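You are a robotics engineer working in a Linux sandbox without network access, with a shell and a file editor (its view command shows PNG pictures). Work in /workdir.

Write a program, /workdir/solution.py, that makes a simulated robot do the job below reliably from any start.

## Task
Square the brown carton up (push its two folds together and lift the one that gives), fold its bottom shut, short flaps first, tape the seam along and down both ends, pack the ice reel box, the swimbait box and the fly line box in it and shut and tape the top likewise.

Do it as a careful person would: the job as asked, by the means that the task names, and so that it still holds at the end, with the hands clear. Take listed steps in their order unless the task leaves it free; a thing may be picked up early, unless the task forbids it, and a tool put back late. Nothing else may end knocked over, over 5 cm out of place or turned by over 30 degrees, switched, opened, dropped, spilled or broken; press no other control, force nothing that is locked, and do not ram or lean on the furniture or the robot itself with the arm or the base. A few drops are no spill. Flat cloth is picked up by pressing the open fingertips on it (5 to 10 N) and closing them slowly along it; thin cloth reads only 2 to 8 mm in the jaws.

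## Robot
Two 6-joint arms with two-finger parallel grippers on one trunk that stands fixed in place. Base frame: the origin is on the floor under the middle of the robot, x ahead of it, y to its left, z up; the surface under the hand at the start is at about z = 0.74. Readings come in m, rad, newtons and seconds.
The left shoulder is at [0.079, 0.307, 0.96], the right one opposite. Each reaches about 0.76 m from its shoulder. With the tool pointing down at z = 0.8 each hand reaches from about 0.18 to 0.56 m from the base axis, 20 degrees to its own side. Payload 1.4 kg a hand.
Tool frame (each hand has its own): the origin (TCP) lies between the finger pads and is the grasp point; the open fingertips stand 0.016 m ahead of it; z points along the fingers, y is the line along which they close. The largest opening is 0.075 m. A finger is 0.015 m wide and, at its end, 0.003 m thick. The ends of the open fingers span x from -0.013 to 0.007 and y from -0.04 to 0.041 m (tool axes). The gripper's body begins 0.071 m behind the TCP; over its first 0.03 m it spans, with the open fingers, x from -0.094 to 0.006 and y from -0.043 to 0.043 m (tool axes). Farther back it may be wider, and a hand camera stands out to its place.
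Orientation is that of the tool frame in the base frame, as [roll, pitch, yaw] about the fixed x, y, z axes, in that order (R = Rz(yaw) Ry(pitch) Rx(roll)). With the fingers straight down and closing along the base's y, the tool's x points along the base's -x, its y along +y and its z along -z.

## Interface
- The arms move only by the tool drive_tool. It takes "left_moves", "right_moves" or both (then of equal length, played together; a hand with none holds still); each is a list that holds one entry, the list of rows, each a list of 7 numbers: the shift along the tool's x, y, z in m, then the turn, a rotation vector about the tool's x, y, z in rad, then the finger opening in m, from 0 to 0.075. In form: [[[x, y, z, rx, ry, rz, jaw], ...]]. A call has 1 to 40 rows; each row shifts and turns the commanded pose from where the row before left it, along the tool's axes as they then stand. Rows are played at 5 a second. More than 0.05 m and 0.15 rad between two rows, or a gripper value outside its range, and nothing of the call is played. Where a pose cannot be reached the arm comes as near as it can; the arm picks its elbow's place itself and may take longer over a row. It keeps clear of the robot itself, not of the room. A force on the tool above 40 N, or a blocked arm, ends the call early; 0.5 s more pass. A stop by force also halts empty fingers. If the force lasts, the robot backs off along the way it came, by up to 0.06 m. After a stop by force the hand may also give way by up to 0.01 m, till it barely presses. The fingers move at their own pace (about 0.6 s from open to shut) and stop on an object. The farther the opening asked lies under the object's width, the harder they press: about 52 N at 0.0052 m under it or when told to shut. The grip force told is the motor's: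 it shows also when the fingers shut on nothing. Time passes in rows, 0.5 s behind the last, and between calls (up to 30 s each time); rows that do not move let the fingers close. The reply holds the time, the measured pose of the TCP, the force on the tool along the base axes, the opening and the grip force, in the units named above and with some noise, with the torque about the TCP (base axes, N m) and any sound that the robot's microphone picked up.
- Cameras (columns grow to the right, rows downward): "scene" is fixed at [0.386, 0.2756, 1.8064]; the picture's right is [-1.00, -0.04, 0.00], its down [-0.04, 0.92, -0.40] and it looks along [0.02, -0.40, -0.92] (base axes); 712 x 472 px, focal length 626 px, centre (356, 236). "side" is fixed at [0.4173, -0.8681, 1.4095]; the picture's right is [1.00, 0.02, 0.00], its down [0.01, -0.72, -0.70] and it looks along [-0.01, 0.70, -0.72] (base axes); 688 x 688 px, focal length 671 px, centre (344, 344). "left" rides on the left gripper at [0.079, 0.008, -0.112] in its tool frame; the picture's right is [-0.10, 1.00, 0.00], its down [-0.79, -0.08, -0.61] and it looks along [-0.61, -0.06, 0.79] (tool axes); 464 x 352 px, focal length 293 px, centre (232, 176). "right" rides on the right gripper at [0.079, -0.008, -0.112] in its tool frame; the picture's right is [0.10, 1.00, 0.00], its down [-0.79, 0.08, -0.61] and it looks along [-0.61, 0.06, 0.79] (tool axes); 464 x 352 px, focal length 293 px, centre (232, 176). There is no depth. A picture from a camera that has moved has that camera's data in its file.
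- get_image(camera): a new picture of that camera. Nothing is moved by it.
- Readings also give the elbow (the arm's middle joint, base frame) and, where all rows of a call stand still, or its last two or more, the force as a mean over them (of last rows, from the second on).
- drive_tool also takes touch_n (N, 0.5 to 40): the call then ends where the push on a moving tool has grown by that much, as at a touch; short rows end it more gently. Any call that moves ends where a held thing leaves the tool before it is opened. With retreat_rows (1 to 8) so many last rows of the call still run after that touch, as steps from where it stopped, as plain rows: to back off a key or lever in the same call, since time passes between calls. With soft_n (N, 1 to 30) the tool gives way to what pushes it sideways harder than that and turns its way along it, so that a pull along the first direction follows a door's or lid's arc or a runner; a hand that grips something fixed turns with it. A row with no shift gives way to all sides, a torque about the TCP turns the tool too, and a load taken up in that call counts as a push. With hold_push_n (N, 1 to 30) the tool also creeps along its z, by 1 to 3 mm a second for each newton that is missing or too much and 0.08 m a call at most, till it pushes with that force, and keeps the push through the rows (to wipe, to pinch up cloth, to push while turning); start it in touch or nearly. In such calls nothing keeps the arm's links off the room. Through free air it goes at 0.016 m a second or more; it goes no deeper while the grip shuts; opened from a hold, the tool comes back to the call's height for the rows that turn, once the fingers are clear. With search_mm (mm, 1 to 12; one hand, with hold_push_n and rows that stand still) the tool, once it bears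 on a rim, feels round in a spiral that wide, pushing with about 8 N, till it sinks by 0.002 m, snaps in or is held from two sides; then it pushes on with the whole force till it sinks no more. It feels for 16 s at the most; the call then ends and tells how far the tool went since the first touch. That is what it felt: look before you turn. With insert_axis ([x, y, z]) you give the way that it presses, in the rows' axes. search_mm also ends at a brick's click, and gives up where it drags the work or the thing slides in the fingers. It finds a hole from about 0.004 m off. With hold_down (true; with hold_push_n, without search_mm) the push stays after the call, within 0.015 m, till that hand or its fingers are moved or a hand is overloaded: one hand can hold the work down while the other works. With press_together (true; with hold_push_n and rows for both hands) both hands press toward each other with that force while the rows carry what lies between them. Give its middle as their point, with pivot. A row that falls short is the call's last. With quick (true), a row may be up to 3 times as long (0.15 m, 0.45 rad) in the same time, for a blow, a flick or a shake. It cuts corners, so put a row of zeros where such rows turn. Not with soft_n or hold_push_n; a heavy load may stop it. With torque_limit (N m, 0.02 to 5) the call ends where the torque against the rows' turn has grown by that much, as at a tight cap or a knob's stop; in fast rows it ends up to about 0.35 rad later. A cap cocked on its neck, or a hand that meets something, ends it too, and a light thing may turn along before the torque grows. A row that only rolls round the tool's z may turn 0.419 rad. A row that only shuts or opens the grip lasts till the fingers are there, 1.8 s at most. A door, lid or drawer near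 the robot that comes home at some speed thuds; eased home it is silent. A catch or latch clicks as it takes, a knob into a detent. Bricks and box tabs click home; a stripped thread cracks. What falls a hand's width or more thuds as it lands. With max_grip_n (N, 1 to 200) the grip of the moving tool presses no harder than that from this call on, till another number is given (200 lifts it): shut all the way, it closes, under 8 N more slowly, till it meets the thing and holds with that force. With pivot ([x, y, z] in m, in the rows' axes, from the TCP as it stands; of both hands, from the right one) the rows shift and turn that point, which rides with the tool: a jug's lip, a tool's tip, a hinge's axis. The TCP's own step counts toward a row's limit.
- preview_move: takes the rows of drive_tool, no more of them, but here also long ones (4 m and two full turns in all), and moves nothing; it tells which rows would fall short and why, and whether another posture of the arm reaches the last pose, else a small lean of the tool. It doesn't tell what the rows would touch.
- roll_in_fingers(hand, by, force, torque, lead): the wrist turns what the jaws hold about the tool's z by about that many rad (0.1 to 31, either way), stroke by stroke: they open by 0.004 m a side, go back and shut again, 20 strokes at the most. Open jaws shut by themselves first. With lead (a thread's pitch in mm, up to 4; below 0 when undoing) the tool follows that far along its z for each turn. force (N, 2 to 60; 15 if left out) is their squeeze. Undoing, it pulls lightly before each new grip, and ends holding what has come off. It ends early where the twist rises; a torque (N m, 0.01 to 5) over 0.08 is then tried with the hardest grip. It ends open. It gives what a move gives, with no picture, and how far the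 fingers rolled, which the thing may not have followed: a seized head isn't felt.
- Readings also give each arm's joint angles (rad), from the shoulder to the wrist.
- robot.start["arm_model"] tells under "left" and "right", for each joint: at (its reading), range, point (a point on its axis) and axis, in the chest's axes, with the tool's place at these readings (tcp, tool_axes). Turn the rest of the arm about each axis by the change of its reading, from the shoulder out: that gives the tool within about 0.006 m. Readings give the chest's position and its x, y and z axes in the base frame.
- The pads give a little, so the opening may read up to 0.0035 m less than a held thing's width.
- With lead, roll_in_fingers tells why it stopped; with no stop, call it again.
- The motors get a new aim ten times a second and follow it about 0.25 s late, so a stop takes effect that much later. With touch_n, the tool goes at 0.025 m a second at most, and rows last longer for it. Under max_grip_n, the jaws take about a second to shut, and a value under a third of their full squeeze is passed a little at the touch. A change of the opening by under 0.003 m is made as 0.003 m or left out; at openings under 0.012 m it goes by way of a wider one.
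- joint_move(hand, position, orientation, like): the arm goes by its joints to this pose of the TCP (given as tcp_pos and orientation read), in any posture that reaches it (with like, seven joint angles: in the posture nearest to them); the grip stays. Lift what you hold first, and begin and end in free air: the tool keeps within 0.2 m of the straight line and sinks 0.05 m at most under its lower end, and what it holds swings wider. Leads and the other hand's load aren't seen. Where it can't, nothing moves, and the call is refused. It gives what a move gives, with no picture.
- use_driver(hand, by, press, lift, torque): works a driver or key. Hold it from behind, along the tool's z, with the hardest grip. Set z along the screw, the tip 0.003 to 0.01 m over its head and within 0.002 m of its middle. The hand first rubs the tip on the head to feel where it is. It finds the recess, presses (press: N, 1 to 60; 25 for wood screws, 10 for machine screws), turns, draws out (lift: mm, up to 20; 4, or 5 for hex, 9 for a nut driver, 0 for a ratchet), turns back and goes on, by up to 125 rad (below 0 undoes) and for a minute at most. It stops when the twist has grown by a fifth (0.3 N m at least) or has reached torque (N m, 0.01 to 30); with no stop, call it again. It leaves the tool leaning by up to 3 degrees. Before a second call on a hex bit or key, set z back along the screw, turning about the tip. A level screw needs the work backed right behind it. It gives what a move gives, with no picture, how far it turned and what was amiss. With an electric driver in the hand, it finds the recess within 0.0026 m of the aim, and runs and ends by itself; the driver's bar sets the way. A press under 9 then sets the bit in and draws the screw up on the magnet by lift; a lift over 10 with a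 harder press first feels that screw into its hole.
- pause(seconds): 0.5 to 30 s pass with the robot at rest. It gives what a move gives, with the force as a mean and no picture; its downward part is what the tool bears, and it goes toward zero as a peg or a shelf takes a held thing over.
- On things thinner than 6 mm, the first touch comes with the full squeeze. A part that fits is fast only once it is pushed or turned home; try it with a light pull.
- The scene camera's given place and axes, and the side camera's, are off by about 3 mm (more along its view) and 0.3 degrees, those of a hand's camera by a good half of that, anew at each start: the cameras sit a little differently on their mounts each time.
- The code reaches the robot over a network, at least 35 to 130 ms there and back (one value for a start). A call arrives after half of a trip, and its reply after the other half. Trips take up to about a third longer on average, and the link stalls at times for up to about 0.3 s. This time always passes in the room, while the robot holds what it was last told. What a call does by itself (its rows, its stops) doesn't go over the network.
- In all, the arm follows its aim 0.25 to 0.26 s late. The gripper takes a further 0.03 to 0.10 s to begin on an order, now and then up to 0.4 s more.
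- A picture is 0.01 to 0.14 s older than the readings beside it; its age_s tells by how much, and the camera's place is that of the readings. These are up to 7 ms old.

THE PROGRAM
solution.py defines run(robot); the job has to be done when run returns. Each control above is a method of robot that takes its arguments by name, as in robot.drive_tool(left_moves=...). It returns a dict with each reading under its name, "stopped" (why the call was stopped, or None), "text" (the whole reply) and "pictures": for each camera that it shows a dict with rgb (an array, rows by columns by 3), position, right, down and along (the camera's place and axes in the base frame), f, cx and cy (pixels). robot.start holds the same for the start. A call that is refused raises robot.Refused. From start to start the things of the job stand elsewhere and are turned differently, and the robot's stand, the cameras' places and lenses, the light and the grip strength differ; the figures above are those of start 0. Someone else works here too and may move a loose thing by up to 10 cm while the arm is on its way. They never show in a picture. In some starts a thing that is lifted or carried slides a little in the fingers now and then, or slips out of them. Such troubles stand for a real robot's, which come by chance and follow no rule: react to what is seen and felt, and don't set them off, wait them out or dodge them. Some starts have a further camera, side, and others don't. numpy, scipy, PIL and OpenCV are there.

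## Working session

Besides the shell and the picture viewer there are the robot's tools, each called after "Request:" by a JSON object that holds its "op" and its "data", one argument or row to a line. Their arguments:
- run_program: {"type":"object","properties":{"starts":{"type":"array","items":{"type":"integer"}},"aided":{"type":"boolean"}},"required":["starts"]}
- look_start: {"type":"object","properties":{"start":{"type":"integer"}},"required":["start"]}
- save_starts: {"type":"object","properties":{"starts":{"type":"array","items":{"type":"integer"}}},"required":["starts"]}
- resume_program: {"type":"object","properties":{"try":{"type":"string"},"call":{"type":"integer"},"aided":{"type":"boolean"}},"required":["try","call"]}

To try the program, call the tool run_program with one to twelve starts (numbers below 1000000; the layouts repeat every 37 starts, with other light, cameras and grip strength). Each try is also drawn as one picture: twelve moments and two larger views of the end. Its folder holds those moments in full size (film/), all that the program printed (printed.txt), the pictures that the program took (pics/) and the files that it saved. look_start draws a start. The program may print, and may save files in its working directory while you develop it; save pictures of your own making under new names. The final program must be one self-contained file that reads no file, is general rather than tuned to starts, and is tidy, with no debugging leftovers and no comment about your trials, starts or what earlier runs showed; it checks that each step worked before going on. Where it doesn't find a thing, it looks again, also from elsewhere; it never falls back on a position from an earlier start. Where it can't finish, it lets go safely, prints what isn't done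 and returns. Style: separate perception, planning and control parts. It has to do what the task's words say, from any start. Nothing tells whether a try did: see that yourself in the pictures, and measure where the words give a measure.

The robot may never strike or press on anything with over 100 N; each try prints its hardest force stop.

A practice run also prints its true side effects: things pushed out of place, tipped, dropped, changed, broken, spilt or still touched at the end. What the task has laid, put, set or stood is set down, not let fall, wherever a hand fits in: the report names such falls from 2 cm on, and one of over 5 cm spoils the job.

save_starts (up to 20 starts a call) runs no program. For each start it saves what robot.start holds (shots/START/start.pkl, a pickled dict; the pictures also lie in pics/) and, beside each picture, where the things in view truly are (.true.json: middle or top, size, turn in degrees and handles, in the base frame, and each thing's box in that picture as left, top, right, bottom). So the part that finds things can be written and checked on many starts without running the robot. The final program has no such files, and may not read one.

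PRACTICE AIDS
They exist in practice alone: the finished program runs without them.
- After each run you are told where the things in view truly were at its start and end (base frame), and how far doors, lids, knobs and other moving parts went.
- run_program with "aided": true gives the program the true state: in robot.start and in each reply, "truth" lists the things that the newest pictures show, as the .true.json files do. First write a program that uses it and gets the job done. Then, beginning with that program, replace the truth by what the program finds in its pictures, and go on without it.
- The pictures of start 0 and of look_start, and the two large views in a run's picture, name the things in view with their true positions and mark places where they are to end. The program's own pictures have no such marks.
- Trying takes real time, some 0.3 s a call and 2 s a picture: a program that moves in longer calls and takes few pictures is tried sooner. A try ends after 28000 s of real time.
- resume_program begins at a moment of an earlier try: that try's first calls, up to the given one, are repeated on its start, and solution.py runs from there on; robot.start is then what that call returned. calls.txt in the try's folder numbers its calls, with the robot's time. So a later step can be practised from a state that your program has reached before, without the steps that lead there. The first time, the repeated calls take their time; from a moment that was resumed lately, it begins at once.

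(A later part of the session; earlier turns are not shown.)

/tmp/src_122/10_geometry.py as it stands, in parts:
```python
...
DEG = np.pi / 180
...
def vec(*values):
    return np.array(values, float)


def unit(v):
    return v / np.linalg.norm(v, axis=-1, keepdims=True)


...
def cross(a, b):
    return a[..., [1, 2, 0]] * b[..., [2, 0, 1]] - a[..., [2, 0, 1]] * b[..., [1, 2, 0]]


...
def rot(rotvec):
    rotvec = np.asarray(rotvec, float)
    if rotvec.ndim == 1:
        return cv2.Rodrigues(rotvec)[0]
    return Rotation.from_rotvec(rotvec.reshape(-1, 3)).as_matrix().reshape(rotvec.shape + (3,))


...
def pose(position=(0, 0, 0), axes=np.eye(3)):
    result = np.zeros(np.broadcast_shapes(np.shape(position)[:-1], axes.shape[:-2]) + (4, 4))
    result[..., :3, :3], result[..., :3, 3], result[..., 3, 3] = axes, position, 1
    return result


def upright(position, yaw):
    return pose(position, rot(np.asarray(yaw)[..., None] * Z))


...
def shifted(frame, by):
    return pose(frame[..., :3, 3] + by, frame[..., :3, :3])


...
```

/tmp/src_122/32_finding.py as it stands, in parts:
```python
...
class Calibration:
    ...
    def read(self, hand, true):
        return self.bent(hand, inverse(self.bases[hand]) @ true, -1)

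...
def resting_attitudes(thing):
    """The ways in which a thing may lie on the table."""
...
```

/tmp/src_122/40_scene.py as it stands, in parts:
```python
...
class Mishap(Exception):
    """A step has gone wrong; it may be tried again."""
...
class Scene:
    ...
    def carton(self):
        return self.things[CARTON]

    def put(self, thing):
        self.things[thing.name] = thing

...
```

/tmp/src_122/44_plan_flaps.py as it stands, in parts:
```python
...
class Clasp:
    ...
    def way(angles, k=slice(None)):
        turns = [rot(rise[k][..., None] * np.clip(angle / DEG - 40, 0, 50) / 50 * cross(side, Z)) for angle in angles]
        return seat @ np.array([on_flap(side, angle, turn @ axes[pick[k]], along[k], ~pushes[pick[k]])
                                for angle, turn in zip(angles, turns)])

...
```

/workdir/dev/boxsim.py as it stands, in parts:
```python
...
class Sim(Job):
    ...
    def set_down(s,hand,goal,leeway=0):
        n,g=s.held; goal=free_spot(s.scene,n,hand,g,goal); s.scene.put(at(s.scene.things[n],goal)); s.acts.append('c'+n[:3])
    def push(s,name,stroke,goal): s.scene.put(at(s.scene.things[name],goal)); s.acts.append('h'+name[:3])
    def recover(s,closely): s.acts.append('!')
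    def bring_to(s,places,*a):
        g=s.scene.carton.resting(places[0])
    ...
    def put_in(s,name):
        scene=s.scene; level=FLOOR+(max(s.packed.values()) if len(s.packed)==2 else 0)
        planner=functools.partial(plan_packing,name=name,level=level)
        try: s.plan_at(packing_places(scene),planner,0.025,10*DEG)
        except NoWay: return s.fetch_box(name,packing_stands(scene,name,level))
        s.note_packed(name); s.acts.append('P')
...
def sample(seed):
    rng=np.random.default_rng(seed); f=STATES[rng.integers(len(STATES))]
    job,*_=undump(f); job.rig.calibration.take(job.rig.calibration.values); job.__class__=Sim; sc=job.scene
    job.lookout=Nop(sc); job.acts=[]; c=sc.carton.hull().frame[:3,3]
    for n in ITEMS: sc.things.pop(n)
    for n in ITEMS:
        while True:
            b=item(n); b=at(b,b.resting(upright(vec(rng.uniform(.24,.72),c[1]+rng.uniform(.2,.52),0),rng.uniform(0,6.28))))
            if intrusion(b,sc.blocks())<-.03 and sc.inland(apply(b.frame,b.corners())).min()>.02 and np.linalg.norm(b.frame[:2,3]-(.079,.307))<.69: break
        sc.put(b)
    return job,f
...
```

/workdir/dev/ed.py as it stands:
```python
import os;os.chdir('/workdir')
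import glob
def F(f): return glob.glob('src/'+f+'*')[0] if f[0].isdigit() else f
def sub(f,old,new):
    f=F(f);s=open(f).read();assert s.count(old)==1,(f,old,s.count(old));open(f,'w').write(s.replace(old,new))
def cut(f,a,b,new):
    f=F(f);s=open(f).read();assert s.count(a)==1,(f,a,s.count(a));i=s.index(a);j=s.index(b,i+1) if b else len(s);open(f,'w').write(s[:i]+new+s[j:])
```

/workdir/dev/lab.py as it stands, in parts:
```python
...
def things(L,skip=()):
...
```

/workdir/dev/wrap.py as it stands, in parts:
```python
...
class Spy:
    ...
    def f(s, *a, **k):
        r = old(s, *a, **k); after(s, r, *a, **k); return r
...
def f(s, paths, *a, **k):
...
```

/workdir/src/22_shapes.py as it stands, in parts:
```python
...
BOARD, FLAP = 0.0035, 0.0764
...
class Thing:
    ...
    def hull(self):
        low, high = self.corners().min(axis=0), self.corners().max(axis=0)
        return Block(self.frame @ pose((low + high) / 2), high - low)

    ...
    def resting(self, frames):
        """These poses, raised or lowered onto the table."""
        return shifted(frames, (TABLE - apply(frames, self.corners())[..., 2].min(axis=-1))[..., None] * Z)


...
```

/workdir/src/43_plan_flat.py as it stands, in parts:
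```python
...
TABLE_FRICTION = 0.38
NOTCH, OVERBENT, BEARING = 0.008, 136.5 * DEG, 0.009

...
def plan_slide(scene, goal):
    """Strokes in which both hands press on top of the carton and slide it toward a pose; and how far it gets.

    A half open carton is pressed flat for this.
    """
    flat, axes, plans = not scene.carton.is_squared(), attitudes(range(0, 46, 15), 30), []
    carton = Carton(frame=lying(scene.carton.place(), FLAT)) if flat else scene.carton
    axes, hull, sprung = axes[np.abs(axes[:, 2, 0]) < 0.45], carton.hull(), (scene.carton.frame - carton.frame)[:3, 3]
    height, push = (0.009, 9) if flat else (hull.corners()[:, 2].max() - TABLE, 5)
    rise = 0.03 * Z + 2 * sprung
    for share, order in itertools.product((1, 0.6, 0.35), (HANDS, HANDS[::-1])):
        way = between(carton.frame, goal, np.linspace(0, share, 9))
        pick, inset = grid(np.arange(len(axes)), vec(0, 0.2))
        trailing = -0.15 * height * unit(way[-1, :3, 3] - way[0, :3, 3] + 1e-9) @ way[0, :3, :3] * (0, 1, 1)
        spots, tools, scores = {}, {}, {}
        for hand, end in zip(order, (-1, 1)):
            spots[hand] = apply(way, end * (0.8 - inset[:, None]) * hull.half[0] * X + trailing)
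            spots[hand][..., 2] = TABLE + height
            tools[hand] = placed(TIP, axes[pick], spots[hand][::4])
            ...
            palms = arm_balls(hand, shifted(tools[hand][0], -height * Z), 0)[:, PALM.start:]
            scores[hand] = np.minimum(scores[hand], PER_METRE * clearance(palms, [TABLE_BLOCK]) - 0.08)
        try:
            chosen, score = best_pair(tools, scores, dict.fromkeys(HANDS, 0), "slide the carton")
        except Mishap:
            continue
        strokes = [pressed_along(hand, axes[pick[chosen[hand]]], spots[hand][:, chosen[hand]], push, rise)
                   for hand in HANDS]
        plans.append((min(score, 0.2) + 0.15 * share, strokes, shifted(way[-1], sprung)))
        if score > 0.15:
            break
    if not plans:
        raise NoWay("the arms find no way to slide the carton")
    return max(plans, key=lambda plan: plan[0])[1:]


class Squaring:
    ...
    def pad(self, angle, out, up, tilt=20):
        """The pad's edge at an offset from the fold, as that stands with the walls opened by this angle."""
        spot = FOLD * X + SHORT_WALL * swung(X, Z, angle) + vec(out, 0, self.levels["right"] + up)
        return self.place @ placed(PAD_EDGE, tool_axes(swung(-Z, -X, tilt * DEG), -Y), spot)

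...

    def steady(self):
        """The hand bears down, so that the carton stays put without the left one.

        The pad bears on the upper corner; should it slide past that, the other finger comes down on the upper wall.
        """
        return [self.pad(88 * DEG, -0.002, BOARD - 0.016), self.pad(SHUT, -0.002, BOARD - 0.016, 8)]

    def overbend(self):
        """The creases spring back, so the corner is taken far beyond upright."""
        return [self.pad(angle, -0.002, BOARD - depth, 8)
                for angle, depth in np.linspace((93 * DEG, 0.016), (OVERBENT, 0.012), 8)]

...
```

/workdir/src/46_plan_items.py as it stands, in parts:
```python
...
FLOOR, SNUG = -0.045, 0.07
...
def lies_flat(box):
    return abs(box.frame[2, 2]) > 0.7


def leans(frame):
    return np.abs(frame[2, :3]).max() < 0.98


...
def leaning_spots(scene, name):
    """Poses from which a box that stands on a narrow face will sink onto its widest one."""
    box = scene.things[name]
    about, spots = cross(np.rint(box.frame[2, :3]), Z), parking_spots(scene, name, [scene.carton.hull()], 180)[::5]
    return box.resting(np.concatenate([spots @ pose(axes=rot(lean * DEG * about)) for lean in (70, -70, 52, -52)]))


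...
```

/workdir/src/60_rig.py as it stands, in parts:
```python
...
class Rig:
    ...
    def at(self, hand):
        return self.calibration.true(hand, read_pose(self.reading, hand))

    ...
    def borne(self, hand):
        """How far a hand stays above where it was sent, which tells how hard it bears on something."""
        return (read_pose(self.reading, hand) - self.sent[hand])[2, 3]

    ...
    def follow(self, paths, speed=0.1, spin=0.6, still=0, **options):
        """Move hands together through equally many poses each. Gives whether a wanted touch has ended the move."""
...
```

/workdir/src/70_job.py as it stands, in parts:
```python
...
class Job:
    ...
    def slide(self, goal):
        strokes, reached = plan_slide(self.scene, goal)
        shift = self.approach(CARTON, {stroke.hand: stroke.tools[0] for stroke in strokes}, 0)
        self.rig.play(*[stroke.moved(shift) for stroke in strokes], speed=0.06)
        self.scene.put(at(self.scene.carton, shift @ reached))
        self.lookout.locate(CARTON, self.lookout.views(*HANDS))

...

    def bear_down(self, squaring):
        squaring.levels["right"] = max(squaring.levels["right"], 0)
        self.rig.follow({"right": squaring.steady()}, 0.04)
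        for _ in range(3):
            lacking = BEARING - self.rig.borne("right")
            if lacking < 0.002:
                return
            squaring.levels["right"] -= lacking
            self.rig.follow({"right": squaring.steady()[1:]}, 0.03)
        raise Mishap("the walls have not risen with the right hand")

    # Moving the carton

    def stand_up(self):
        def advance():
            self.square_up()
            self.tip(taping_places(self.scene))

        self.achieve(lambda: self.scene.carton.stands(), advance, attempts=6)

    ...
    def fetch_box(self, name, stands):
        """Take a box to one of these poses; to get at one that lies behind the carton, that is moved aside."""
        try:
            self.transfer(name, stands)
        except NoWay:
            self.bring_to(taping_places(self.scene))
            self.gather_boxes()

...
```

```bash
cd /workdir; cat > /tmp/e2.py <<'EOF'
exec(open('dev/ed.py').read())
sub('43', '''slide it toward a pose; and how far it gets.

    A half open carton is pressed flat for this.
''', '''slide it toward a pose; and the carton then.

    A half open carton is pressed flat for this, and stays so.
''')
sub('43', '''    axes, hull, sprung = axes[np.abs(axes[:, 2, 0]) < 0.45], carton.hull(), (scene.carton.frame - carton.frame)[:3, 3]
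''', '''    axes, hull = axes[np.abs(axes[:, 2, 0]) < 0.45], carton.hull()
''')
sub('43', '''    rise = 0.03 * Z + 2 * sprung
''', '''    rise = 0.03 * Z + 2 * (scene.carton.frame - carton.frame)[:3, 3]
''')
sub('43', '''strokes, shifted(way[-1], sprung)))''', '''strokes, at(carton, way[-1])))''')
sub('70', '''        strokes, reached = plan_slide(self.scene, goal)''', '''        strokes, slid = plan_slide(self.scene, goal)''')
sub('70', '''        self.scene.put(at(self.scene.carton, shift @ reached))''', '''        self.scene.put(at(slid, shift @ slid.frame))''')
EOF
python3 /tmp/e2.py; grep -h -E "BORNE|bear_down" runs/123_*/log.txt | cut -c1-150 | head -30; cat dev/load.py; nproc
```

```text
[130 207s] bear_down:3070 | r[ 0.382 -0.151  0.903] e[-1.  5.  5.] 1.9d F[ 2. -2.  8.] g75 f1:bw-2 f1:rw-3 w92 b 0 -0 0 0 t 0 -0 0 0 @0.405,-0.080,0.7
[131 208s] bear_down:3076 | r[ 0.382 -0.15   0.902] e[-1.  6.  8.] 2.2d F[ 2. -2. 15.] g75 f1:bw-3 f1:rw-4 w93 b 0 -0 0 0 t 0 -0 0 0 @0.405,-0.080,0.7
[131 208s] BORNE 8.0 {'left': np.float64(-0.0024321010377463814), 'right': np.float64(-0.00396661560685462)}
[178 254s] bear_down:3070 | r[ 0.405 -0.145  0.903] e[-1.  7.  5.] 2.2d F[ 1. -1.  9.] g75 f1:bw-3 f0:rw-4 w93 b 0 0 1 0 t 0 0 0? 0 @0.419,-0.073,0.74
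[179 255s] bear_down:3076 | r[ 0.405 -0.142  0.902] e[-1.  9.  8.] 2.8d F[ 2. -1. 16.] g75 f1:bw-3 f0:rw-3 w94 b 0 0 1 0 t 0 0 0? 0 @0.419,-0.073,0.74
[179 255s] BORNE 7.7 {'left': np.float64(-0.0025654239170357362), 'right': np.float64(-0.004265356099428011)}
[142 210s] bear_down:3070 | r[ 0.389 -0.143  0.904] e[ -5. -15.   5.] 3.8d F[ 3. -6. 20.] g75 f0:bw-4 f0:rw-2 w79 b 0 -0 0 0 t 0 -0 0 0 @0.418,-0.048,
[143 210s] bear_down:3076 | r[ 0.388 -0.145  0.903] e[ -6. -16.   8.] 4.3d F[ 3. -7. 25.] g75 f0:bw-4 f0:rw-2 w79 b 0 -0 0 0 t 0 -0 0 0 @0.418,-0.048,
[143 210s] BORNE 7.8 {'left': np.float64(-0.0020552811804537274), 'right': np.float64(-0.0035306227724242103)}
[135 215s] bear_down:3070 | r[ 0.385 -0.138  0.907] e[ -5. -12.   8.] 2.5d F[ 1. -4. 18.] g75 f1:bw-5 f0:rw-3 w81 b 0 0 0 0 t 0 0 0 0 @0.415,-0.046,0.
[135 215s] BORNE 8.4 {'left': np.float64(-0.002328562317017724), 'right': 0}
[292 427s] bear_down:3070 | r[ 0.372 -0.16   0.908] e[-4. -6.  9.] 1.0d F[ 0. -3. 15.] g75 f1:bw-2 f0:rw-3 w86 b 0 0 0 0 t 0 0 0 0 @0.403,-0.082,0.743
[292 427s] BORNE 9.4 {'left': np.float64(-0.005219010118306389), 'right': 0}
[206 299s] bear_down:3070 | r[ 0.385 -0.149  0.902] e[-1.  2.  4.] 1.9d F[-2. -2.  6.] g75 f1:bw-4 f0:rw-5 w92 b 0 -0 0 0 t 0 -0 0 0 @0.404,-0.077,0.7
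[207 300s] bear_down:3076 | r[ 0.385 -0.148  0.901] e[-1.  3.  8.] 1.9d F[ 1. -2. 15.] g75 f0:bw-5 f0:rw-4 w92 b 0 -0 0 0 t 0 -0 0 0 @0.404,-0.077,0.7
[207 300s] BORNE 7.9 {'left': np.float64(-0.0016934970440881658), 'right': np.float64(-0.005497418998770756)}
[166 244s] bear_down:3070 | r[ 0.377 -0.163  0.909] e[-4. -5. 10.] 1.4d F[ 1. -4. 22.] g75 f1:bw-1 f1:rw-4 w86 b 0 0 0 0 t 0 -0 0 0 @0.404,-0.080,0.74
[166 244s] BORNE 10.3 {'left': np.float64(-0.0033972006947603495), 'right': 0}
[152 244s] bear_down:3070 | r[ 0.39  -0.141  0.902] e[-1.  7.  3.] 2.0d F[-1. -1.  7.] g75 f1:bw-3 f0:rw-3 w93 b 0 0 0 0 t 0 -0 0 0 @0.412,-0.072,0.74
[153 245s] bear_down:3076 | r[ 0.39  -0.14   0.901] e[-1.  8.  8.] 2.2d F[ 1. -0. 15.] g75 f1:bw-4 f0:rw-3 w94 b 0 0 0 0 t 0 -0 0 0 @0.412,-0.072,0.74
[153 245s] BORNE 7.6 {'left': np.float64(-0.0039448493895779535), 'right': np.float64(-0.005519784358792737)}
import sys,glob,time,json
exec(''.join(open(f).read() for f in sorted(glob.glob('/workdir/src/*.py')))+"RESUME='';STOP_BEFORE=99;NO_SIDE=0;KEEP_VIEWS=0;SPLIT=''\n"+open('/workdir/dev/wrap.py').read())
Dev.log=open('/dev/null','w')
class NoCal:
    def camera(s,c,g): return g
def plain_view(f):
    p=json.load(open(f[:-4]+'.json'));p['rgb']=cv2.imread(f)[...,::-1];return View(f[:-4].split('_')[-1],p,NoCal(),[])
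2
```

```bash
cd /workdir; cat > /tmp/e3.py <<'EOF'
exec(open('dev/ed.py').read())
cut('43', '    def steady(self):', '    def overbend(self):', '''    def steady(self, tilt):
        """The hand bears down at the upper corner, so that the carton stays put without the left one."""
        return self.pad(88 * DEG, -0.002, BOARD - 0.016, tilt)

''')
sub('43', '136.5 * DEG, 0.009', '136.5 * DEG, 0.007')
cut('70', '    def bear_down(self, squaring):', '    # Moving the carton', '''    def bear_down(self, squaring):
        """Where the pad slides past the upper corner, the other finger is brought down on the upper wall instead."""
        for tilt, lower in (20, 0), (8, 0), *[(8, 0.003)] * 4:
            squaring.levels["right"] -= lower
            self.rig.follow({"right": [squaring.steady(tilt)]}, 0.04)
            if self.rig.borne("right") > BEARING:
                return
        raise Mishap("the walls have not risen with the right hand")

''')
sub('dev/boxsim.py', '''        scene=s.scene; level=FLOOR''', '''        if not lies_flat(s.scene.things[name]): return s.fetch_box(name, leaning_spots(s.scene, name))
        scene=s.scene; level=FLOOR''')
sub('dev/boxsim.py', '''s.scene.put(at(s.scene.things[n],goal)); s.acts.append('c'+n[:3])''', '''s.scene.put(at(s.scene.things[n],goal)); s.acts.append('c'+n[:3])
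        if leans(goal):
            b=s.scene.things[n]; z=goal[:3,2]*np.sign(goal[2,2]); ax=cross(z,Z); f=goal.copy(); f[:3,:3]=rot(unit(ax)*np.arcsin(np.linalg.norm(ax)))@goal[:3,:3]
            s.scene.put(at(b,b.resting(shifted(f,-.02*unit(z*(1,1,0)))))); s.acts.append('F')''')
sub('dev/boxsim.py', '''b=at(b,b.resting(upright(vec(rng.uniform(.24,.72),c[1]+rng.uniform(.2,.52),0),rng.uniform(0,6.28))))''',
 '''b=at(b,b.resting(upright(vec(rng.uniform(.24,.72),c[1]+rng.uniform(.2,.52),0),rng.uniform(0,6.28))@pose(axes=resting_attitudes(b)[rng.choice(3,p=[.55,.35,.1]) if seed>=1000 else 0])))''')
EOF
python3 /tmp/e3.py; (timeout 500 python3 dev/boxsim.py 1000 14 > /tmp/b1.txt 2>&1 & timeout 500 python3 dev/boxsim.py 1100 14 > /tmp/b2.txt 2>&1; wait); cat /tmp/b1.txt /tmp/b2.txt | cut -c1-260
```

```text
1000 ok cice cfly | hswi | P P cfly F P 8s
1001 ok cice | | P P cfly F P 7s
1002 ok cfly | | P cswi P cfly F P 7s
1003 ok cice | cice | cice F P cswi F P cfly F P 7s
1004 ok | hice | P cswi F P cfly F P 6s
1005 ok | | cice F P cswi F P cfly F P 4s
1006 ok cfly cice | | cice F P P cfly F P 6s
1007 ok | hice | cice F P cswi F P cfly F P 6s
1008 ok cfly | cice | cice F P cswi P P 16s
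1009 ok cswi | cswi | P cswi F B P cfly F B P 9s
1010 ok cswi | | cice F P cswi F P cfly F P 6s
1011 ok cswi cfly cice | | P B P cfly F B P 10s
1012 ok cfly cice | | P P cfly F P 5s
1013 ok cice | hswi cfly hswi | cice F P cswi P cfly F P 12s
1100 ok | | P cswi F P P 4s
1101 ok | | P P cfly F P 3s
1102 ok | cice | P cswi P P 9s
1103 ok | | cice F P cswi F P cfly F P 4s
1104 ok hfly cfly | hice cswi hice | cice F P cswi F P P 9s
1105 ok | | cice F P cswi P P 8s
1106 ok | | cice F P P cfly F P 4s
1107 ok cswi | | P P P 2s
1108 ok cice cfly | cice | cice F P cswi F P cfly F P 8s
1109 ok cfly | | cice F P cswi F P P 5s
1110 ok cswi | | cice F P cswi F P cfly F P 5s
1111 ok cfly cice | cfly | P cswi P P 11s
1112 ok cswi | | P P P 3s
1113 ok cice cfly cswi | cswi | P cswi F P cfly F P 5s
```

```bash
cd /workdir && ls src && wc -l src/* && cat dev/final.sh && cat dev/mk.sh && cat exp/half.py
```

```text
10_geometry.py
20_arm.py
22_shapes.py
25_clearance.py
30_vision.py
32_finding.py
40_scene.py
42_plan_looks.py
43_plan_flat.py
44_plan_flaps.py
45_plan_carry.py
46_plan_items.py
47_plan_gun.py
48_plan_tape.py
49_plan_places.py
60_rig.py
62_lookout.py
70_job.py
   125 src/10_geometry.py
    91 src/20_arm.py
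   223 src/22_shapes.py
   119 src/25_clearance.py
   206 src/30_vision.py
   355 src/32_finding.py
   161 src/40_scene.py
    80 src/42_plan_looks.py
   130 src/43_plan_flat.py
   189 src/44_plan_flaps.py
   114 src/45_plan_carry.py
   198 src/46_plan_items.py
   140 src/47_plan_gun.py
   135 src/48_plan_tape.py
   143 src/49_plan_places.py
   194 src/60_rig.py
   235 src/62_lookout.py
   574 src/70_job.py
  3412 total
#!/bin/bash
# the clean build
cd /workdir; python3 - <<'P'
import glob
s=''.join(open(f).read() for f in sorted(glob.glob('src/*.py'))).rstrip()+'\n'
compile(s,'solution.py','exec'); open('solution.py','w').write(s)
P
#!/bin/bash
# mk.sh [KEY=value ...] : development build.  RESUME=runs/x/state_k.pkl STOP=n NO_SIDE=1 KEEP=1 EXTRA=file
cd /workdir; RESUME=; STOP=99; NO_SIDE=0; KEEP=0; EXTRA=; SPLIT=; for a in "$@"; do eval "$a"; done
{ cat src/*.py; echo "RESUME='/workdir/$RESUME';STOP_BEFORE=$STOP;NO_SIDE=$NO_SIDE;KEEP_VIEWS=$KEEP;SPLIT='$SPLIT'"; cat dev/wrap.py $EXTRA; } > solution.py; python3 -c "import ast;ast.parse(open('solution.py').read())"
# the first squaring is broken off half way; on odd layouts the carton then has to be slid; then boxes are stood up and laid flat
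Dev.broke = 0
_square = Job.square
_bear = Job.bear_down
def bear(s, sq):
    if Dev.broke < 1:
        Dev.broke += 1; rnd = np.random.default_rng(int(abs(s.scene.carton.frame[0, 3]) * 1e7))
        s.rig.follow({'right': [sq.pad(a * DEG, 0.0, 0.002) for a in (75, 60, 45, 30)] + [sq.pad(30 * DEG, 0.03, 0.03)]}, 0.06)
        if rnd.uniform() < .5:
            s.squaring_place = shifted(s.squaring_place, vec(-0.01, -0.025, 0)); s.squaring_worth = 1
            global squaring_worths
            old = squaring_worths
            def once(*a):
                global squaring_worths
                squaring_worths = old; return vec(0)
            squaring_worths = once
        raise Mishap('broken off on purpose')
    _bear(s, sq); dlog('BORNE', round(1000 * s.rig.borne('right'), 1), sq.levels)
Job.bear_down = bear
def stand_boxes(s):
    global leans
    sc = s.scene; rnd = np.random.default_rng(int(abs(sc.carton.frame[0, 3]) * 1e7))
    for name in ITEMS:
        for axis in [Y, Z][:1 + (rnd.uniform() < .75)]:
            box = sc.things[name]; spots = parking_spots(sc, name, [sc.carton.hull()], 180)[::5]
            goals = box.resting(np.concatenate([spots @ pose(axes=rot(a * SHUT * axis)) for a in (1, -1)]))
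            keep = leans; leans = lambda f: True
            try: plan = plan_transfer(sc, name, goals)
            except NoWay: dlog('CANNOT STAND', name); break
            finally: leans = keep
            try: s.take(name, *plan[:2]); s.set_down(plan[0], plan[2])
            except Mishap as m: dlog('STAND MISHAP', m); s.recover(True)
        t = Dev.truth[name]; dlog('STOOD', name, sc.things[name].frame[2, :3].round(1), t['centre'], t['tilt'])
        t0 = Dev.clock
        try: s.achieve(lambda: lies_flat(sc.things[name]), lambda: s.transfer(name, leaning_spots(sc, name)))
        except Stuck: dlog('STUCK')
        t = Dev.truth[name]; print('FLAT', name, sc.things[name].frame[2, :3].round(1), t['centre'], t['tilt'], round(Dev.clock - t0))
_steps = Job.steps
Job.steps = lambda s: _steps(s)[:5] + [('boxes', lambda: stand_boxes(s))]
```

```bash
cd /workdir && cat src/70_job.py
```

```text
# ----------------------------------------------------------------------------------------------
# Control: the job, step by step
# ----------------------------------------------------------------------------------------------

class Job:
    def __init__(self, robot):
        self.scene = Scene()
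        self.rig = Rig(robot, self.scene)
        self.lookout = Lookout(self.rig)
        self.squaring_place = self.squaring_worth = self.gun_home = self.taken_from = None
        self.gun_taken = self.taped = self.flap_doubted = False
        self.packed = {}

    def steps(self):
        return [("finding the things", self.survey),
                ("making room", self.make_room),
                ("laying the carton straight", self.lay_straight),
                ("squaring the carton up", self.square_up),
                ("standing the carton bottom up", self.stand_up),
                ("folding the bottom's short flaps", self.shut_shorts),
                ("folding the bottom's long flaps", self.shut_longs),
                ("taping the bottom", self.seal),
                ("turning the carton over", self.turn_over),
                *[("packing the " + name, functools.partial(self.pack, name)) for name in PACKING],
                ("folding the top's short flaps", self.shut_shorts),
                ("folding the top's long flaps", self.shut_longs),
                ("taping the top", self.seal),
                ("putting the tape gun back", self.return_gun)]

    def achieve(self, done, act, attempts=4):
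        """Act until a check is passed; after a mishap, back out and take stock before going on."""
        tried = 0
        while tried < attempts:
            try:
                if done():
                    return
                act()
                tried += 1
            except Mishap as mishap:
                print("trying again:", mishap)
                self.recover(closely=tried > 0 or not isinstance(mishap, Moved))
                tried += 0.5 if isinstance(mishap, Moved) else 1
        if not done():
            raise Stuck("too many attempts have failed")

    def clear_hands(self):
        """Back out of the work, lay down what is held and draw the arms back."""
        rig = self.rig
        for attempt in range(4):
            with contextlib.suppress(Mishap):
                rig.withdraw()
                if attempt % 2:
                    rig.rest(*set(HANDS) - set(rig.held))
                for hand, (name, _) in list(rig.held.items()):
                    if name == GUN:
                        self.lay_gun(self.taken_from)
                    else:
                        self.set_down(hand, self.taken_from, leeway=0.01 + 0.01 * attempt)
                return rig.rest(*HANDS)
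        if rig.held:
            raise Stuck("a hand cannot lay down what it holds")

    def let_go(self):
        """End with empty hands; what cannot be laid at its place is lowered onto whatever lies under it."""
        rig = self.rig
        with contextlib.suppress(Stuck):
            return self.clear_hands()
        for hand in list(rig.held):
            with contextlib.suppress(Mishap):
                tool = rig.at(hand)
                rig.follow({hand: [shifted(tool, (TABLE - tool[2, 3]) * Z)]}, 0.03, touch_n=10)
            rig.release(hand)
            rig.set_fingers(hand, OPEN)
        with contextlib.suppress(Stuck):
            self.clear_hands()

    def recover(self, closely):
        self.clear_hands()
        views, fallen = self.lookout.views(), self.rig.fallen
        with contextlib.suppress(Mishap):
            self.lookout.relocate_carton(views, closely)
            views += self.lookout.look_over_boxes() if closely else []
            for name in [GUN, *ITEMS]:
                if name in fallen and name in ITEMS and self.lookout.sees_inside("left", name):
                    self.note_packed(name)
                elif name in fallen:
                    self.lookout.find_anew(name, views)
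                    self.lookout.inspect_anew(name)
                elif name in self.scene.things:
                    self.lookout.locate(name, views)

    def approach(self, name, goals, opening=None):
        """Bring hands to poses near a thing and look again. Gives the small shift that the new look asks for."""
        before = self.scene.things[name].frame
        for hand, goal in goals.items():
            self.rig.travel(hand, goal, opening[hand] if isinstance(opening, dict) else opening)
        views = self.lookout.views(*goals)
        now = self.lookout.locate(name, views).frame
        if name in ITEMS:
            self.lookout.check_boxes(views, but=name)
        distance, angle = gap(before, now)
        if distance > 0.015 or angle > 6 * DEG:
            raise Moved(f"the {name} is not where it was")
        return now @ inverse(before)

    def survey(self):
        self.lookout.survey()
        self.gun_home = self.scene.things[GUN].frame

    # Boxes

    def take(self, name, hand, grip):
        rig, box = self.rig, self.scene.things[name]
        tool = self.approach(name, {hand: shifted(box.frame @ grip, HOVER * Z)}, OPEN) @ box.frame @ grip
        rig.follow({hand: [shifted(tool, 0.03 * Z), tool]}, 0.08)
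        rig.set_fingers(hand, 0, force=12, rows=6)
        if abs(rig.gap(hand) - width_in(box, grip) + 0.002) > 0.006:
            rig.set_fingers(hand, OPEN)
            raise Mishap(f"the grip has missed the {name}")
        self.taken_from = rig.hold(hand, name, grip, tool)
        rig.follow({hand: [shifted(tool, 0.025 * Z)]}, 0.08)

    def transfer(self, name, goals):
        """Carry a box to one of these poses. One that is out of reach is drawn nearer, once its way is free."""
        scene = self.scene
        try:
            hand, grip, goal = plan_transfer(scene, name, goals)
        except NoWay:
            with contextlib.suppress(NoWay):
                return self.push(name, *plan_hook(scene, name))
            name, hand, grip, goal = plan_clearing(scene, name, needed_room(scene, self.squaring_place))
        self.take(name, hand, grip)
        self.set_down(hand, goal)

    def set_down(self, hand, goal, leeway=0.008):
        rig, (name, grip) = self.rig, self.rig.held[hand]
        goal = free_spot(self.scene, name, hand, grip, goal)
        rig.travel(hand, shifted(goal @ grip, HOVER * Z))
        self.lookout.check_boxes(self.lookout.views(hand), but=name)
        rig.lower(hand, [shifted(goal @ grip, -0.001 * Z)], leeway)
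        rig.release(hand)
        rig.set_fingers(hand, letting_go(self.scene.things[name], grip, goal))
        self.scene.put(at(self.scene.things[name], goal))
        if leans(goal):
            rig.follow({hand: [goal @ grip @ pose(-HOVER * Z)]}, 0.05)
            return self.lookout.inspect_anew(name)
        rig.follow({hand: [shifted(goal @ grip, HOVER * Z)]})
        self.lookout.locate(name, self.lookout.views(hand))

    def push(self, name, stroke, goal):
        """Move a thing toward a pose without gripping it; the gun may roll over on the way."""
        shift = self.approach(name, {stroke.hand: stroke.tools[0]}, 0)
        self.rig.play(stroke.moved(shift), speed=0.05)
        self.scene.put(at(self.scene.things[name], shift @ goal))
        if name == GUN:
            return self.lookout.inspect_anew(name)
        self.lookout.inspect(name, [stroke.hand])

    def make_room(self):
        self.squaring_place, self.squaring_worth = plan_squaring_place(self.scene.without(*ITEMS))
        self.clear_way(0.012)

    def boxes_left_first(self):
        return sorted(set(ITEMS) & set(self.scene.things), key=lambda name: -self.scene.things[name].frame[1, 3])

    def clear_way(self, leeway=0.025):
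        """Set aside any box that lies where the carton is to go; someone may have moved one there."""
        scene, views = self.scene, self.lookout.views()
        for name in [GUN, *self.boxes_left_first()]:
            self.lookout.locate(name, views)
        needed = needed_room(scene, self.squaring_place)
        for name in self.boxes_left_first():
            self.achieve(lambda: intrusion(scene.things[name], needed) < leeway,
                         lambda: self.transfer(name, parking_spots(scene, name, needed)))

    def gather_boxes(self):
        """Bring the boxes into easy reach, as far as can be, while the carton does not stand before them."""
        scene, needed = self.scene, needed_room(self.scene, self.squaring_place)
        self.clear_way()
        for name in self.boxes_left_first():
            with contextlib.suppress(Stuck):
                self.achieve(lambda: is_handy(scene, name),
                             lambda: self.transfer(name, handy_spots(scene, name, needed)), attempts=6)
        self.clear_way()

    # The flat carton

    def lay_straight(self):
        def lies_straight():
            place, enough = self.scene.carton.place(), min(0.15, 0.7 * self.squaring_worth)
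            distance, angle = gap(place, self.squaring_place)
            return (distance < 0.012 and angle < 3 * DEG or squaring_worths(self.scene, place[None])[0] > enough
                    and stand_up_worth(self.scene, place) > enough)

        self.achieve(lies_straight, lambda: self.slide(lying(self.squaring_place, FLAT)), attempts=7)

    def slide(self, goal):
        strokes, slid = plan_slide(self.scene, goal)
        shift = self.approach(CARTON, {stroke.hand: stroke.tools[0] for stroke in strokes}, 0)
        self.rig.play(*[stroke.moved(shift) for stroke in strokes], speed=0.06)
        self.scene.put(at(slid, shift @ slid.frame))
        self.lookout.locate(CARTON, self.lookout.views(*HANDS))

    def square_up(self):
        self.clear_way()
        self.achieve(lambda: self.scene.carton.is_squared(), self.square, attempts=8)

    def square(self):
        self.lay_straight()
        rig, carton = self.rig, self.scene.carton
        squaring = Squaring(carton.place(), carton.lean + SHUT)
        self.approach(CARTON, squaring.beside(0.035), {"left": 0, "right": OPEN})
        squaring.place = self.scene.carton.place()
        rig.follow({hand: [squaring.beside(0.015)[hand], tool] for hand, tool in squaring.beside(-0.006).items()}, 0.05)
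        for hand in HANDS:
            squaring.feel(hand, rig.at(hand))
        rig.play(*squaring.lift(), speed=0.05)
        self.bear_down(squaring)
        rig.follow({"left": [squaring.prop(0.014, 0.01), squaring.prop(0.13, 0.13)]})
        rig.follow({"right": squaring.overbend()}, 0.04)
        rig.pause(8)
        rig.follow({"right": squaring.release()}, 0.06)
        squared, *others = opening_stages(squaring.place)
        self.scene.put(squared)
        self.lookout.inspect(CARTON, HANDS, *others)

    def bear_down(self, squaring):
        """Where the pad slides past the upper corner, the other finger is brought down on the upper wall instead."""
        for tilt, lower in (20, 0), (8, 0), *[(8, 0.003)] * 4:
            squaring.levels["right"] -= lower
            self.rig.follow({"right": [squaring.steady(tilt)]}, 0.04)
            if self.rig.borne("right") > BEARING:
                return
        raise Mishap("the walls have not risen with the right hand")

    # Moving the carton

    def stand_up(self):
        def advance():
            self.square_up()
            self.tip(taping_places(self.scene))

        self.achieve(lambda: self.scene.carton.stands(), advance, attempts=6)

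    def turn_over(self):
        self.gather_boxes()
        self.scene.put(self.scene.carton.folded(range(4), SHUT).other_end())
        self.taped = False
        self.achieve(lambda: self.scene.carton.stands(), lambda: self.tip(packing_places(self.scene)), attempts=8)

    def tip(self, places):
        """Take the carton a quarter turn nearer to standing at one of these places, from where that can be done."""
        scene = self.scene
        if scene.carton.frame[2, 2] < -0.7:
            return self.squeeze_carry(*self.plan_at(rolling_places(scene), plan_lay_down, 0.025, 8 * DEG))
        if planned_worth(plan_stand_up, scene, places) < 2 * LEAST:
            with contextlib.suppress(NoWay):
                if scene.carton.lower.min() > FOLDED:
                    self.bring_to(lying_places(scene), 0.01, 4 * DEG)
                else:
                    self.squeeze_carry(*plan_lay_down(scene)[1:])
        self.pinch_carry(*plan_stand_up(scene, places)[1:])

    def clasp(self, clasp, shift):
        self.rig.follow({clasp.hand: shift @ clasp.tools}, 0.06)
        self.rig.set_fingers(clasp.hand, clasp.shut, clasp.force, rows=5)
        if self.rig.gap(clasp.hand) < BOARD / 3:
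            raise Mishap("the grip has missed the flap")

    def unclasp(self, clasp):
        self.rig.set_fingers(clasp.hand, min(max(clasp.opening, self.rig.gap(clasp.hand) + 0.02), OPEN), rows=3)

    def pinch_carry(self, hand, grip, hover, way):
        rig, carton = self.rig, self.scene.carton
        rig.make_way(hand, way @ grip)
        clasp = Clasp(hand, [carton.frame @ hover, carton.frame @ grip])
        self.clasp(clasp, self.approach(CARTON, {hand: clasp.tools[0]}, clasp.opening))
        rig.follow({hand: way[:-1] @ grip}, 0.08, 0.45)
        rig.follow({hand: way[-1:] @ grip}, 0.04)
        self.unclasp(clasp)
        pinched = np.argmin([board.distance(apply(grip, TIP)) for board in carton.solids[1::3]])
        carried = at(carton, way[-1])
        self.scene.put(carried if carton.stands() else carried.squared(pinched))
        rig.follow({hand: [way[-1] @ hover]})
        self.lookout.inspect(CARTON, None, carried)

    def bring_to(self, places, distance=0.018, angle=6 * DEG):
        """Slide the standing carton to one of the first of these poses: by a free flap, or else by two walls."""
        scene, goals = self.scene, self.scene.carton.resting(places[:12])

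        def is_there():
            scene.put(scene.carton.like(goals[0]))
            distances, angles = gap(scene.carton.frame, goals)
            return np.any((distances < distance) & (angles < angle))

        def slide():
            try:
                plan = plan_pinch(scene, goals)[1:]
            except Mishap:
                return self.slide(goals[0])
            self.pinch_carry(*plan)

        with contextlib.suppress(Stuck):
            self.achieve(is_there, slide, attempts=3)

    def plan_at(self, places, planner, *tolerances):
        """Plan work on the carton at the first of some places; if the arms are cramped there, at the best other."""
        self.bring_to(places, *tolerances)
        if planned_worth(planner, self.scene) < 2.5 * LEAST:
            self.bring_to(best_place(self.scene, places, planner)[None], 0.008, 3 * DEG)
        return planner(self.scene)[1:]

    def squeeze_carry(self, strokes, goal):
        shift = self.approach(CARTON, {stroke.hand: stroke.tools[0] for stroke in strokes}, OPEN)
        self.rig.play(*[stroke.moved(shift) for stroke in strokes], speed=0.05, spin=0.3)
        unmoved = self.scene.carton
        self.scene.put(at(unmoved, shift @ goal))
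        self.lookout.inspect(CARTON, HANDS, unmoved)

    # Flaps

    def shut_shorts(self):
        self.achieve(lambda: not self.raised(SHORTS, CREASED), lambda: self.shut_short(self.raised(SHORTS, CREASED)[0]),
                     attempts=8)

    def shut_longs(self):
        self.achieve(lambda: not self.raised(LONGS, BENT), lambda: self.shut_long(self.raised(LONGS, BENT)[0]),
                     attempts=7)

    def raised(self, flaps, angle):
        """Those of the upper flaps that are folded by less than this angle."""
        return [index for index in flaps if self.scene.carton.upper[index] < angle]

    def shut_short(self, index):
        def is_square():
            return abs(self.scene.carton.lean) < 4 * DEG + 0.2 * self.scene.carton.upper[:2].max()

        self.achieve(is_square, self.tuck)
        if self.raised([index], FOLDED):
            self.fold(index)
        if not self.raised([index], FOLDED):
            self.crease(index)

    def shut_long(self, index):
        """A long flap that does not go down has jammed on the short ones, which are then creased once more."""
        self.fold(index)
        if len(self.raised(LONGS, BENT)) == 2:
            for short in SHORTS:
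                self.shut_short(short)

    def tuck(self):
        rig, (clasps, ways) = self.rig, self.plan_at(taping_places(self.scene), plan_tuck)
        shift = self.approach(CARTON, {clasp.hand: clasp.tools[0] for clasp in clasps}, PINCH_OPENING)
        for clasp in clasps:
            self.clasp(clasp, shift)
        rig.follow({hand: shift @ way[:-3] for hand, way in ways.items()}, 0.04, 0.3)
        rig.pause(4)
        rig.follow({hand: shift @ way[-3:-1] for hand, way in ways.items()}, 0.04, 0.3)
        for clasp in clasps:
            self.unclasp(clasp)
        rig.follow({hand: shift @ way[-1:] for hand, way in ways.items()}, 0.06)
        self.scene.put(self.scene.carton.changed(lean=0.3 * self.scene.carton.lean))
        self.lookout.inspect_flaps(clasps[0].hand, [0], SPRINGS_TO * TUCK)

    def fold(self, index):
        strokes, comes, leaves = self.plan_at(taping_places(self.scene), functools.partial(plan_fold, index=index))
        shift, back = self.approach(CARTON, comes, 0), int(SPRINGS_TO * len(strokes[0].tools))
        self.rig.play(*[stroke.moved(shift) for stroke in strokes], speed=0.04, spin=0.4)
        self.rig.pause(4)
        self.rig.follow({stroke.hand: shift @ [*stroke.tools[:back - 1:-1], leaves[stroke.hand]]
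                         for stroke in strokes}, 0.06)
        self.lookout.inspect_flaps(strokes[0].hand, [index], SPRINGS_TO * BENDS[index])

    def crease(self, index):
        """Folded card springs back, so a short flap is pinched far down against its wall for a while."""
        clasp, = self.plan_at(taping_places(self.scene), functools.partial(plan_straddle, index=index))
        shift = self.approach(CARTON, {clasp.hand: clasp.tools[0]}, clasp.opening)
        self.clasp(clasp, shift)
        self.rig.pause(9)
        self.unclasp(clasp)
        self.rig.follow({clasp.hand: shift @ clasp.tools[::-1]}, 0.08)
        self.lookout.inspect_flaps(clasp.hand, [index], SHUT)

    # The tape gun

    def take_gun(self, grip):
        rig, gun = self.rig, self.scene.things[GUN]
        hover = gun.frame @ backed_off(grip)
        shift = self.approach(GUN, {"right": hover}, GUN_OPENING)
        tool = shift @ gun.frame @ grip
        rig.follow({"right": [between(shift @ hover, tool, 0.5), tool]}, 0.08, still=1)
        rig.set_fingers("right", 0, rows=5)
        if abs(rig.gap("right") - width_in(gun, grip)) > 0.004:
            rig.set_fingers("right", GUN_OPENING)
            raise Mishap("the grip has missed the " + GUN)
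        self.taken_from = rig.hold("right", GUN, grip, tool)
        if not self.gun_taken:
            self.gun_home, self.gun_taken = self.taken_from, True
        rig.follow({"right": [tool, shifted(tool, 0.03 * Z)]}, 0.06)

    def lay_gun(self, goal):
        """A gun that is left to tip over would come to rest on the lower finger, so that sinks to the table first."""
        rig, (_, grip) = self.rig, self.rig.held["right"]
        tool, hover = goal @ grip, goal @ backed_off(grip)
        tips = abs(tool[2, 1]) > 0.5
        opening = OPEN if tips and quarters_over(goal) else GUN_OPENING
        rig.travel("right", shifted(tool, 0.03 * Z))
        rig.follow({"right": [tool]}, 0.04)
        rig.release("right")
        rig.follow({"right": [tool]}, 0.04)
        rig.set_fingers("right", opening)
        self.scene.put(at(self.scene.things[GUN], goal))
        if not tips:
            rig.follow({"right": [hover]})
            return self.lookout.locate(GUN, self.lookout.views("right"))
        sunk = shifted(tool, -(clearance(arm_balls("right", tool, opening), [TABLE_BLOCK]) + 0.002) * Z)
        rig.follow({"right": [sunk]}, 0.03, still=2)
        rig.follow({"right": [shifted(sunk, (hover - tool)[:3, 3] * (1, 1, 0)), hover]}, 0.06)
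        self.lookout.inspect_anew(GUN)

    def shift_gun(self, goals):
        """Lay the gun down at one of these poses; one that has fallen is first drawn into reach and righted."""
        scene, fallen_over = self.scene, quarters_over(self.scene.things[GUN].frame)
        if fallen_over % 2 and planned_worth(plan_topple, scene):
            return self.push(GUN, *plan_topple(scene)[1:])
        try:
            grip, goal = plan_righting(scene) if fallen_over else plan_gun_shift(scene, goals)
        except NoWay:
            return self.push(GUN, *plan_drag(scene))
        self.take_gun(grip)
        self.lay_gun(goal)

    def fetch_gun(self, grip):
        """The grip for taping is mostly out of reach, so the gun is first laid down turned."""
        def is_ready():
            frame = self.scene.things[GUN].frame
            return not quarters_over(frame) and gun_worth(self.scene, frame, grip) > 2 * LEAST

        self.achieve(is_ready, lambda: self.shift_gun(gun_stands(self.scene, self.gun_home, grip)), attempts=10)
        self.take_gun(grip)

    def return_gun(self):
        def is_home():
            distance, angle = gap(self.scene.things[GUN].frame, self.gun_home)
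            return distance < 0.03 and angle < 18 * DEG and GUN not in self.rig.fallen

        near_home = around(self.gun_home, 0.016, 12 * DEG)
        self.achieve(is_home, lambda: self.shift_gun(gun_spots(self.scene, near_home, 0.003)[::5]), attempts=10)
        self.rig.rest(*HANDS)

    # Taping

    def seal(self):
        self.achieve(lambda: self.taped and self.lookout.inspect_tape(), self.tape, attempts=9)

    def tape(self):
        if GUN in self.rig.fallen and gun_is_in_the_way(self.scene):
            self.return_gun()
        self.shut_longs()
        rig, (taping,) = self.rig, self.plan_at(taping_places(self.scene), plan_taping)
        self.fetch_gun(taping.grip)
        rig.travel("right", shifted(taping.stroke("start").tools[0], 0.04 * Z))
        taping = Taping(self.scene, [self.lookout.inspect_load("right", from_aside=True)])
        rig.follow({"right": taping.stroke("start").tools[:1]}, 0.06)
        self.begin_strip(taping)
        self.end_strip(taping)
        self.taped = True
        self.lay_gun(self.taken_from)

    def roll_on(self, *strokes, **manner):
        """Lay tape, which must be heard to come off the roll before it is heard to part. Gives how often it rips."""
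        self.rig.heard.clear()
        self.rig.play(*strokes, **manner)
        sounds = [sound for sound in self.rig.heard if sound in ("rip", "snap")]
        if sounds[:1] != ["rip"]:
            raise Mishap("the tape has parted" if sounds else "the tape has not taken hold")
        return sounds.count("rip")

    def begin_strip(self, taping):
        """The left hand shuts the long flaps and holds them till the tape is up one end and over the corner.

        A flap that looks raised twice in a row is left to the closer inspection that follows the taping.
        """
        rig = self.rig
        self.approach(CARTON, {"left": taping.pressed(0, [OVER_FLAPS], [0]).tools[0]}, OPEN)
        closing = (OPEN, 0.04, 0), (0.06, 0.028, 5), (0.04, 0.013, 10), (HOLD_OPENING, 0, HOLD_PUSHES[0])
        for opening, height, push in closing:
            rig.openings["left"], hold = opening, taping.pressed(0, [height], [push])
            rig.play(hold, speed=0.04, still=1)
        if taping.left_over_top(0, rig.at("left")) > 0.01:
            raise Mishap("the long flaps do not shut")
        self.flap_doubted = not self.lookout.sees_shut(self.lookout.views("left")) and not self.flap_doubted
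        if self.flap_doubted:
            raise Mishap("a long flap has slipped past the fingers")
        self.scene.put(self.scene.carton.folded(range(4), SHUT))
        leaving = taping.pressed(0, [0, OVER_FLAPS], [0, 0])
        self.roll_on(*taping.backed("start", hold), speed=0.035, still=2)
        rig.play(*taping.backed("ease", hold), speed=0.035)
        self.lookout.glance(CARTON, self.lookout.views("left"))
        self.roll_on(taping.stroke("corner"), speed=0.035)
        rig.play(leaving, speed=0.08)
        self.lookout.glance(CARTON, self.lookout.views("left"))
        rig.rest("left")

    def end_strip(self, taping):
        rig = self.rig
        self.roll_on(taping.stroke("seam"), speed=0.04)
        rig.travel("left", taping.pressed(1, [OVER_TOP], [0]).tools[0], HOLD_OPENING)
        self.lookout.glance(CARTON, self.lookout.views("left"))
        hold = taping.pressed(1, [0, 0], [0, HOLD_PUSHES[1]])
        rig.play(hold, speed=0.05)
        if self.roll_on(*taping.backed("end", hold), speed=0.03) < 2:
            rig.play(*taping.backed("again", hold), speed=0.03)
        rig.play(*taping.backed("cut", hold), speed=0.03, spin=0.25)
        rig.play(taping.pressed(1, [0, OVER_TOP], [0, 0]), speed=0.08)
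        rig.rest("left")

    # Packing

    def pack(self, name):
        self.achieve(lambda: name in self.packed, lambda: self.put_in(name), attempts=8)

    def put_in(self, name):
        """A box that has come to stand on a narrow face would be in the short flaps' way, so it is laid flat first."""
        rig, scene = self.rig, self.scene
        if not lies_flat(scene.things[name]):
            return self.fetch_box(name, leaning_spots(scene, name))
        level = FLOOR + (max(self.packed.values()) if len(self.packed) == 2 else 0)
        planner = functools.partial(plan_packing, name=name, level=level)
        try:
            hand, grip, way = self.plan_at(packing_places(scene), planner, 0.025, 10 * DEG)
        except NoWay:
            return self.fetch_box(name, packing_stands(scene, name, level))
        self.take(name, hand, grip)
        self.approach(CARTON, {hand: way[0] @ grip})
        grip = self.lookout.inspect_load(hand)
        tools = plan_packing(scene, name, level, (hand, grip))[3] @ grip
        rig.travel(hand, tools[0])
        try:
            rig.follow({hand: tools[1:3]}, 0.06)
            rig.lower(hand, tools[3:])
            rig.release(hand)
            rig.set_fingers(hand, rig.gap(hand) + 0.008)
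        finally:
            rig.follow({hand: [tool for tool in tools[::-1] if tool[2, 3] > rig.at(hand)[2, 3]] or tools[:1]}, 0.08)
        if not self.lookout.sees_inside(hand, name):
            rig.fallen.add(name)
            raise Mishap(f"the {name} is not in the carton")
        self.note_packed(name)

    def fetch_box(self, name, stands):
        """Take a box to one of these poses; to get at one that lies behind the carton, that is moved aside."""
        try:
            self.transfer(name, stands)
        except NoWay:
            self.bring_to(taping_places(self.scene))
            self.gather_boxes()

    def note_packed(self, name):
        box = self.scene.things.pop(name)
        self.rig.fallen.discard(name)
        self.packed[name] = 2 * box.solids[0].half[np.abs(box.frame[2, :3]).argmax()]


def run(robot):
    job = Job(robot)
    steps = job.steps()
    for index, (_, step) in enumerate(steps):
        try:
            step()
        except Exception as trouble:
            print(f"Giving up: {trouble}. Not done:", ", ".join(name for name, _ in steps[index:]) + ".")
            return job.let_go()
    print("The carton is packed and taped shut.")
```

```bash
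cd /workdir && sed '/^def stand_boxes/,$d' exp/half.py > exp/half2.py && bash dev/mk.sh EXTRA=exp/half2.py STOP=5 && tail -5 solution.py
```

```text
                squaring_worths = old; return vec(0)
            squaring_worths = once
        raise Mishap('broken off on purpose')
    _bear(s, sq); dlog('BORNE', round(1000 * s.rig.borne('right'), 1), sq.levels)
Job.bear_down = bear
```

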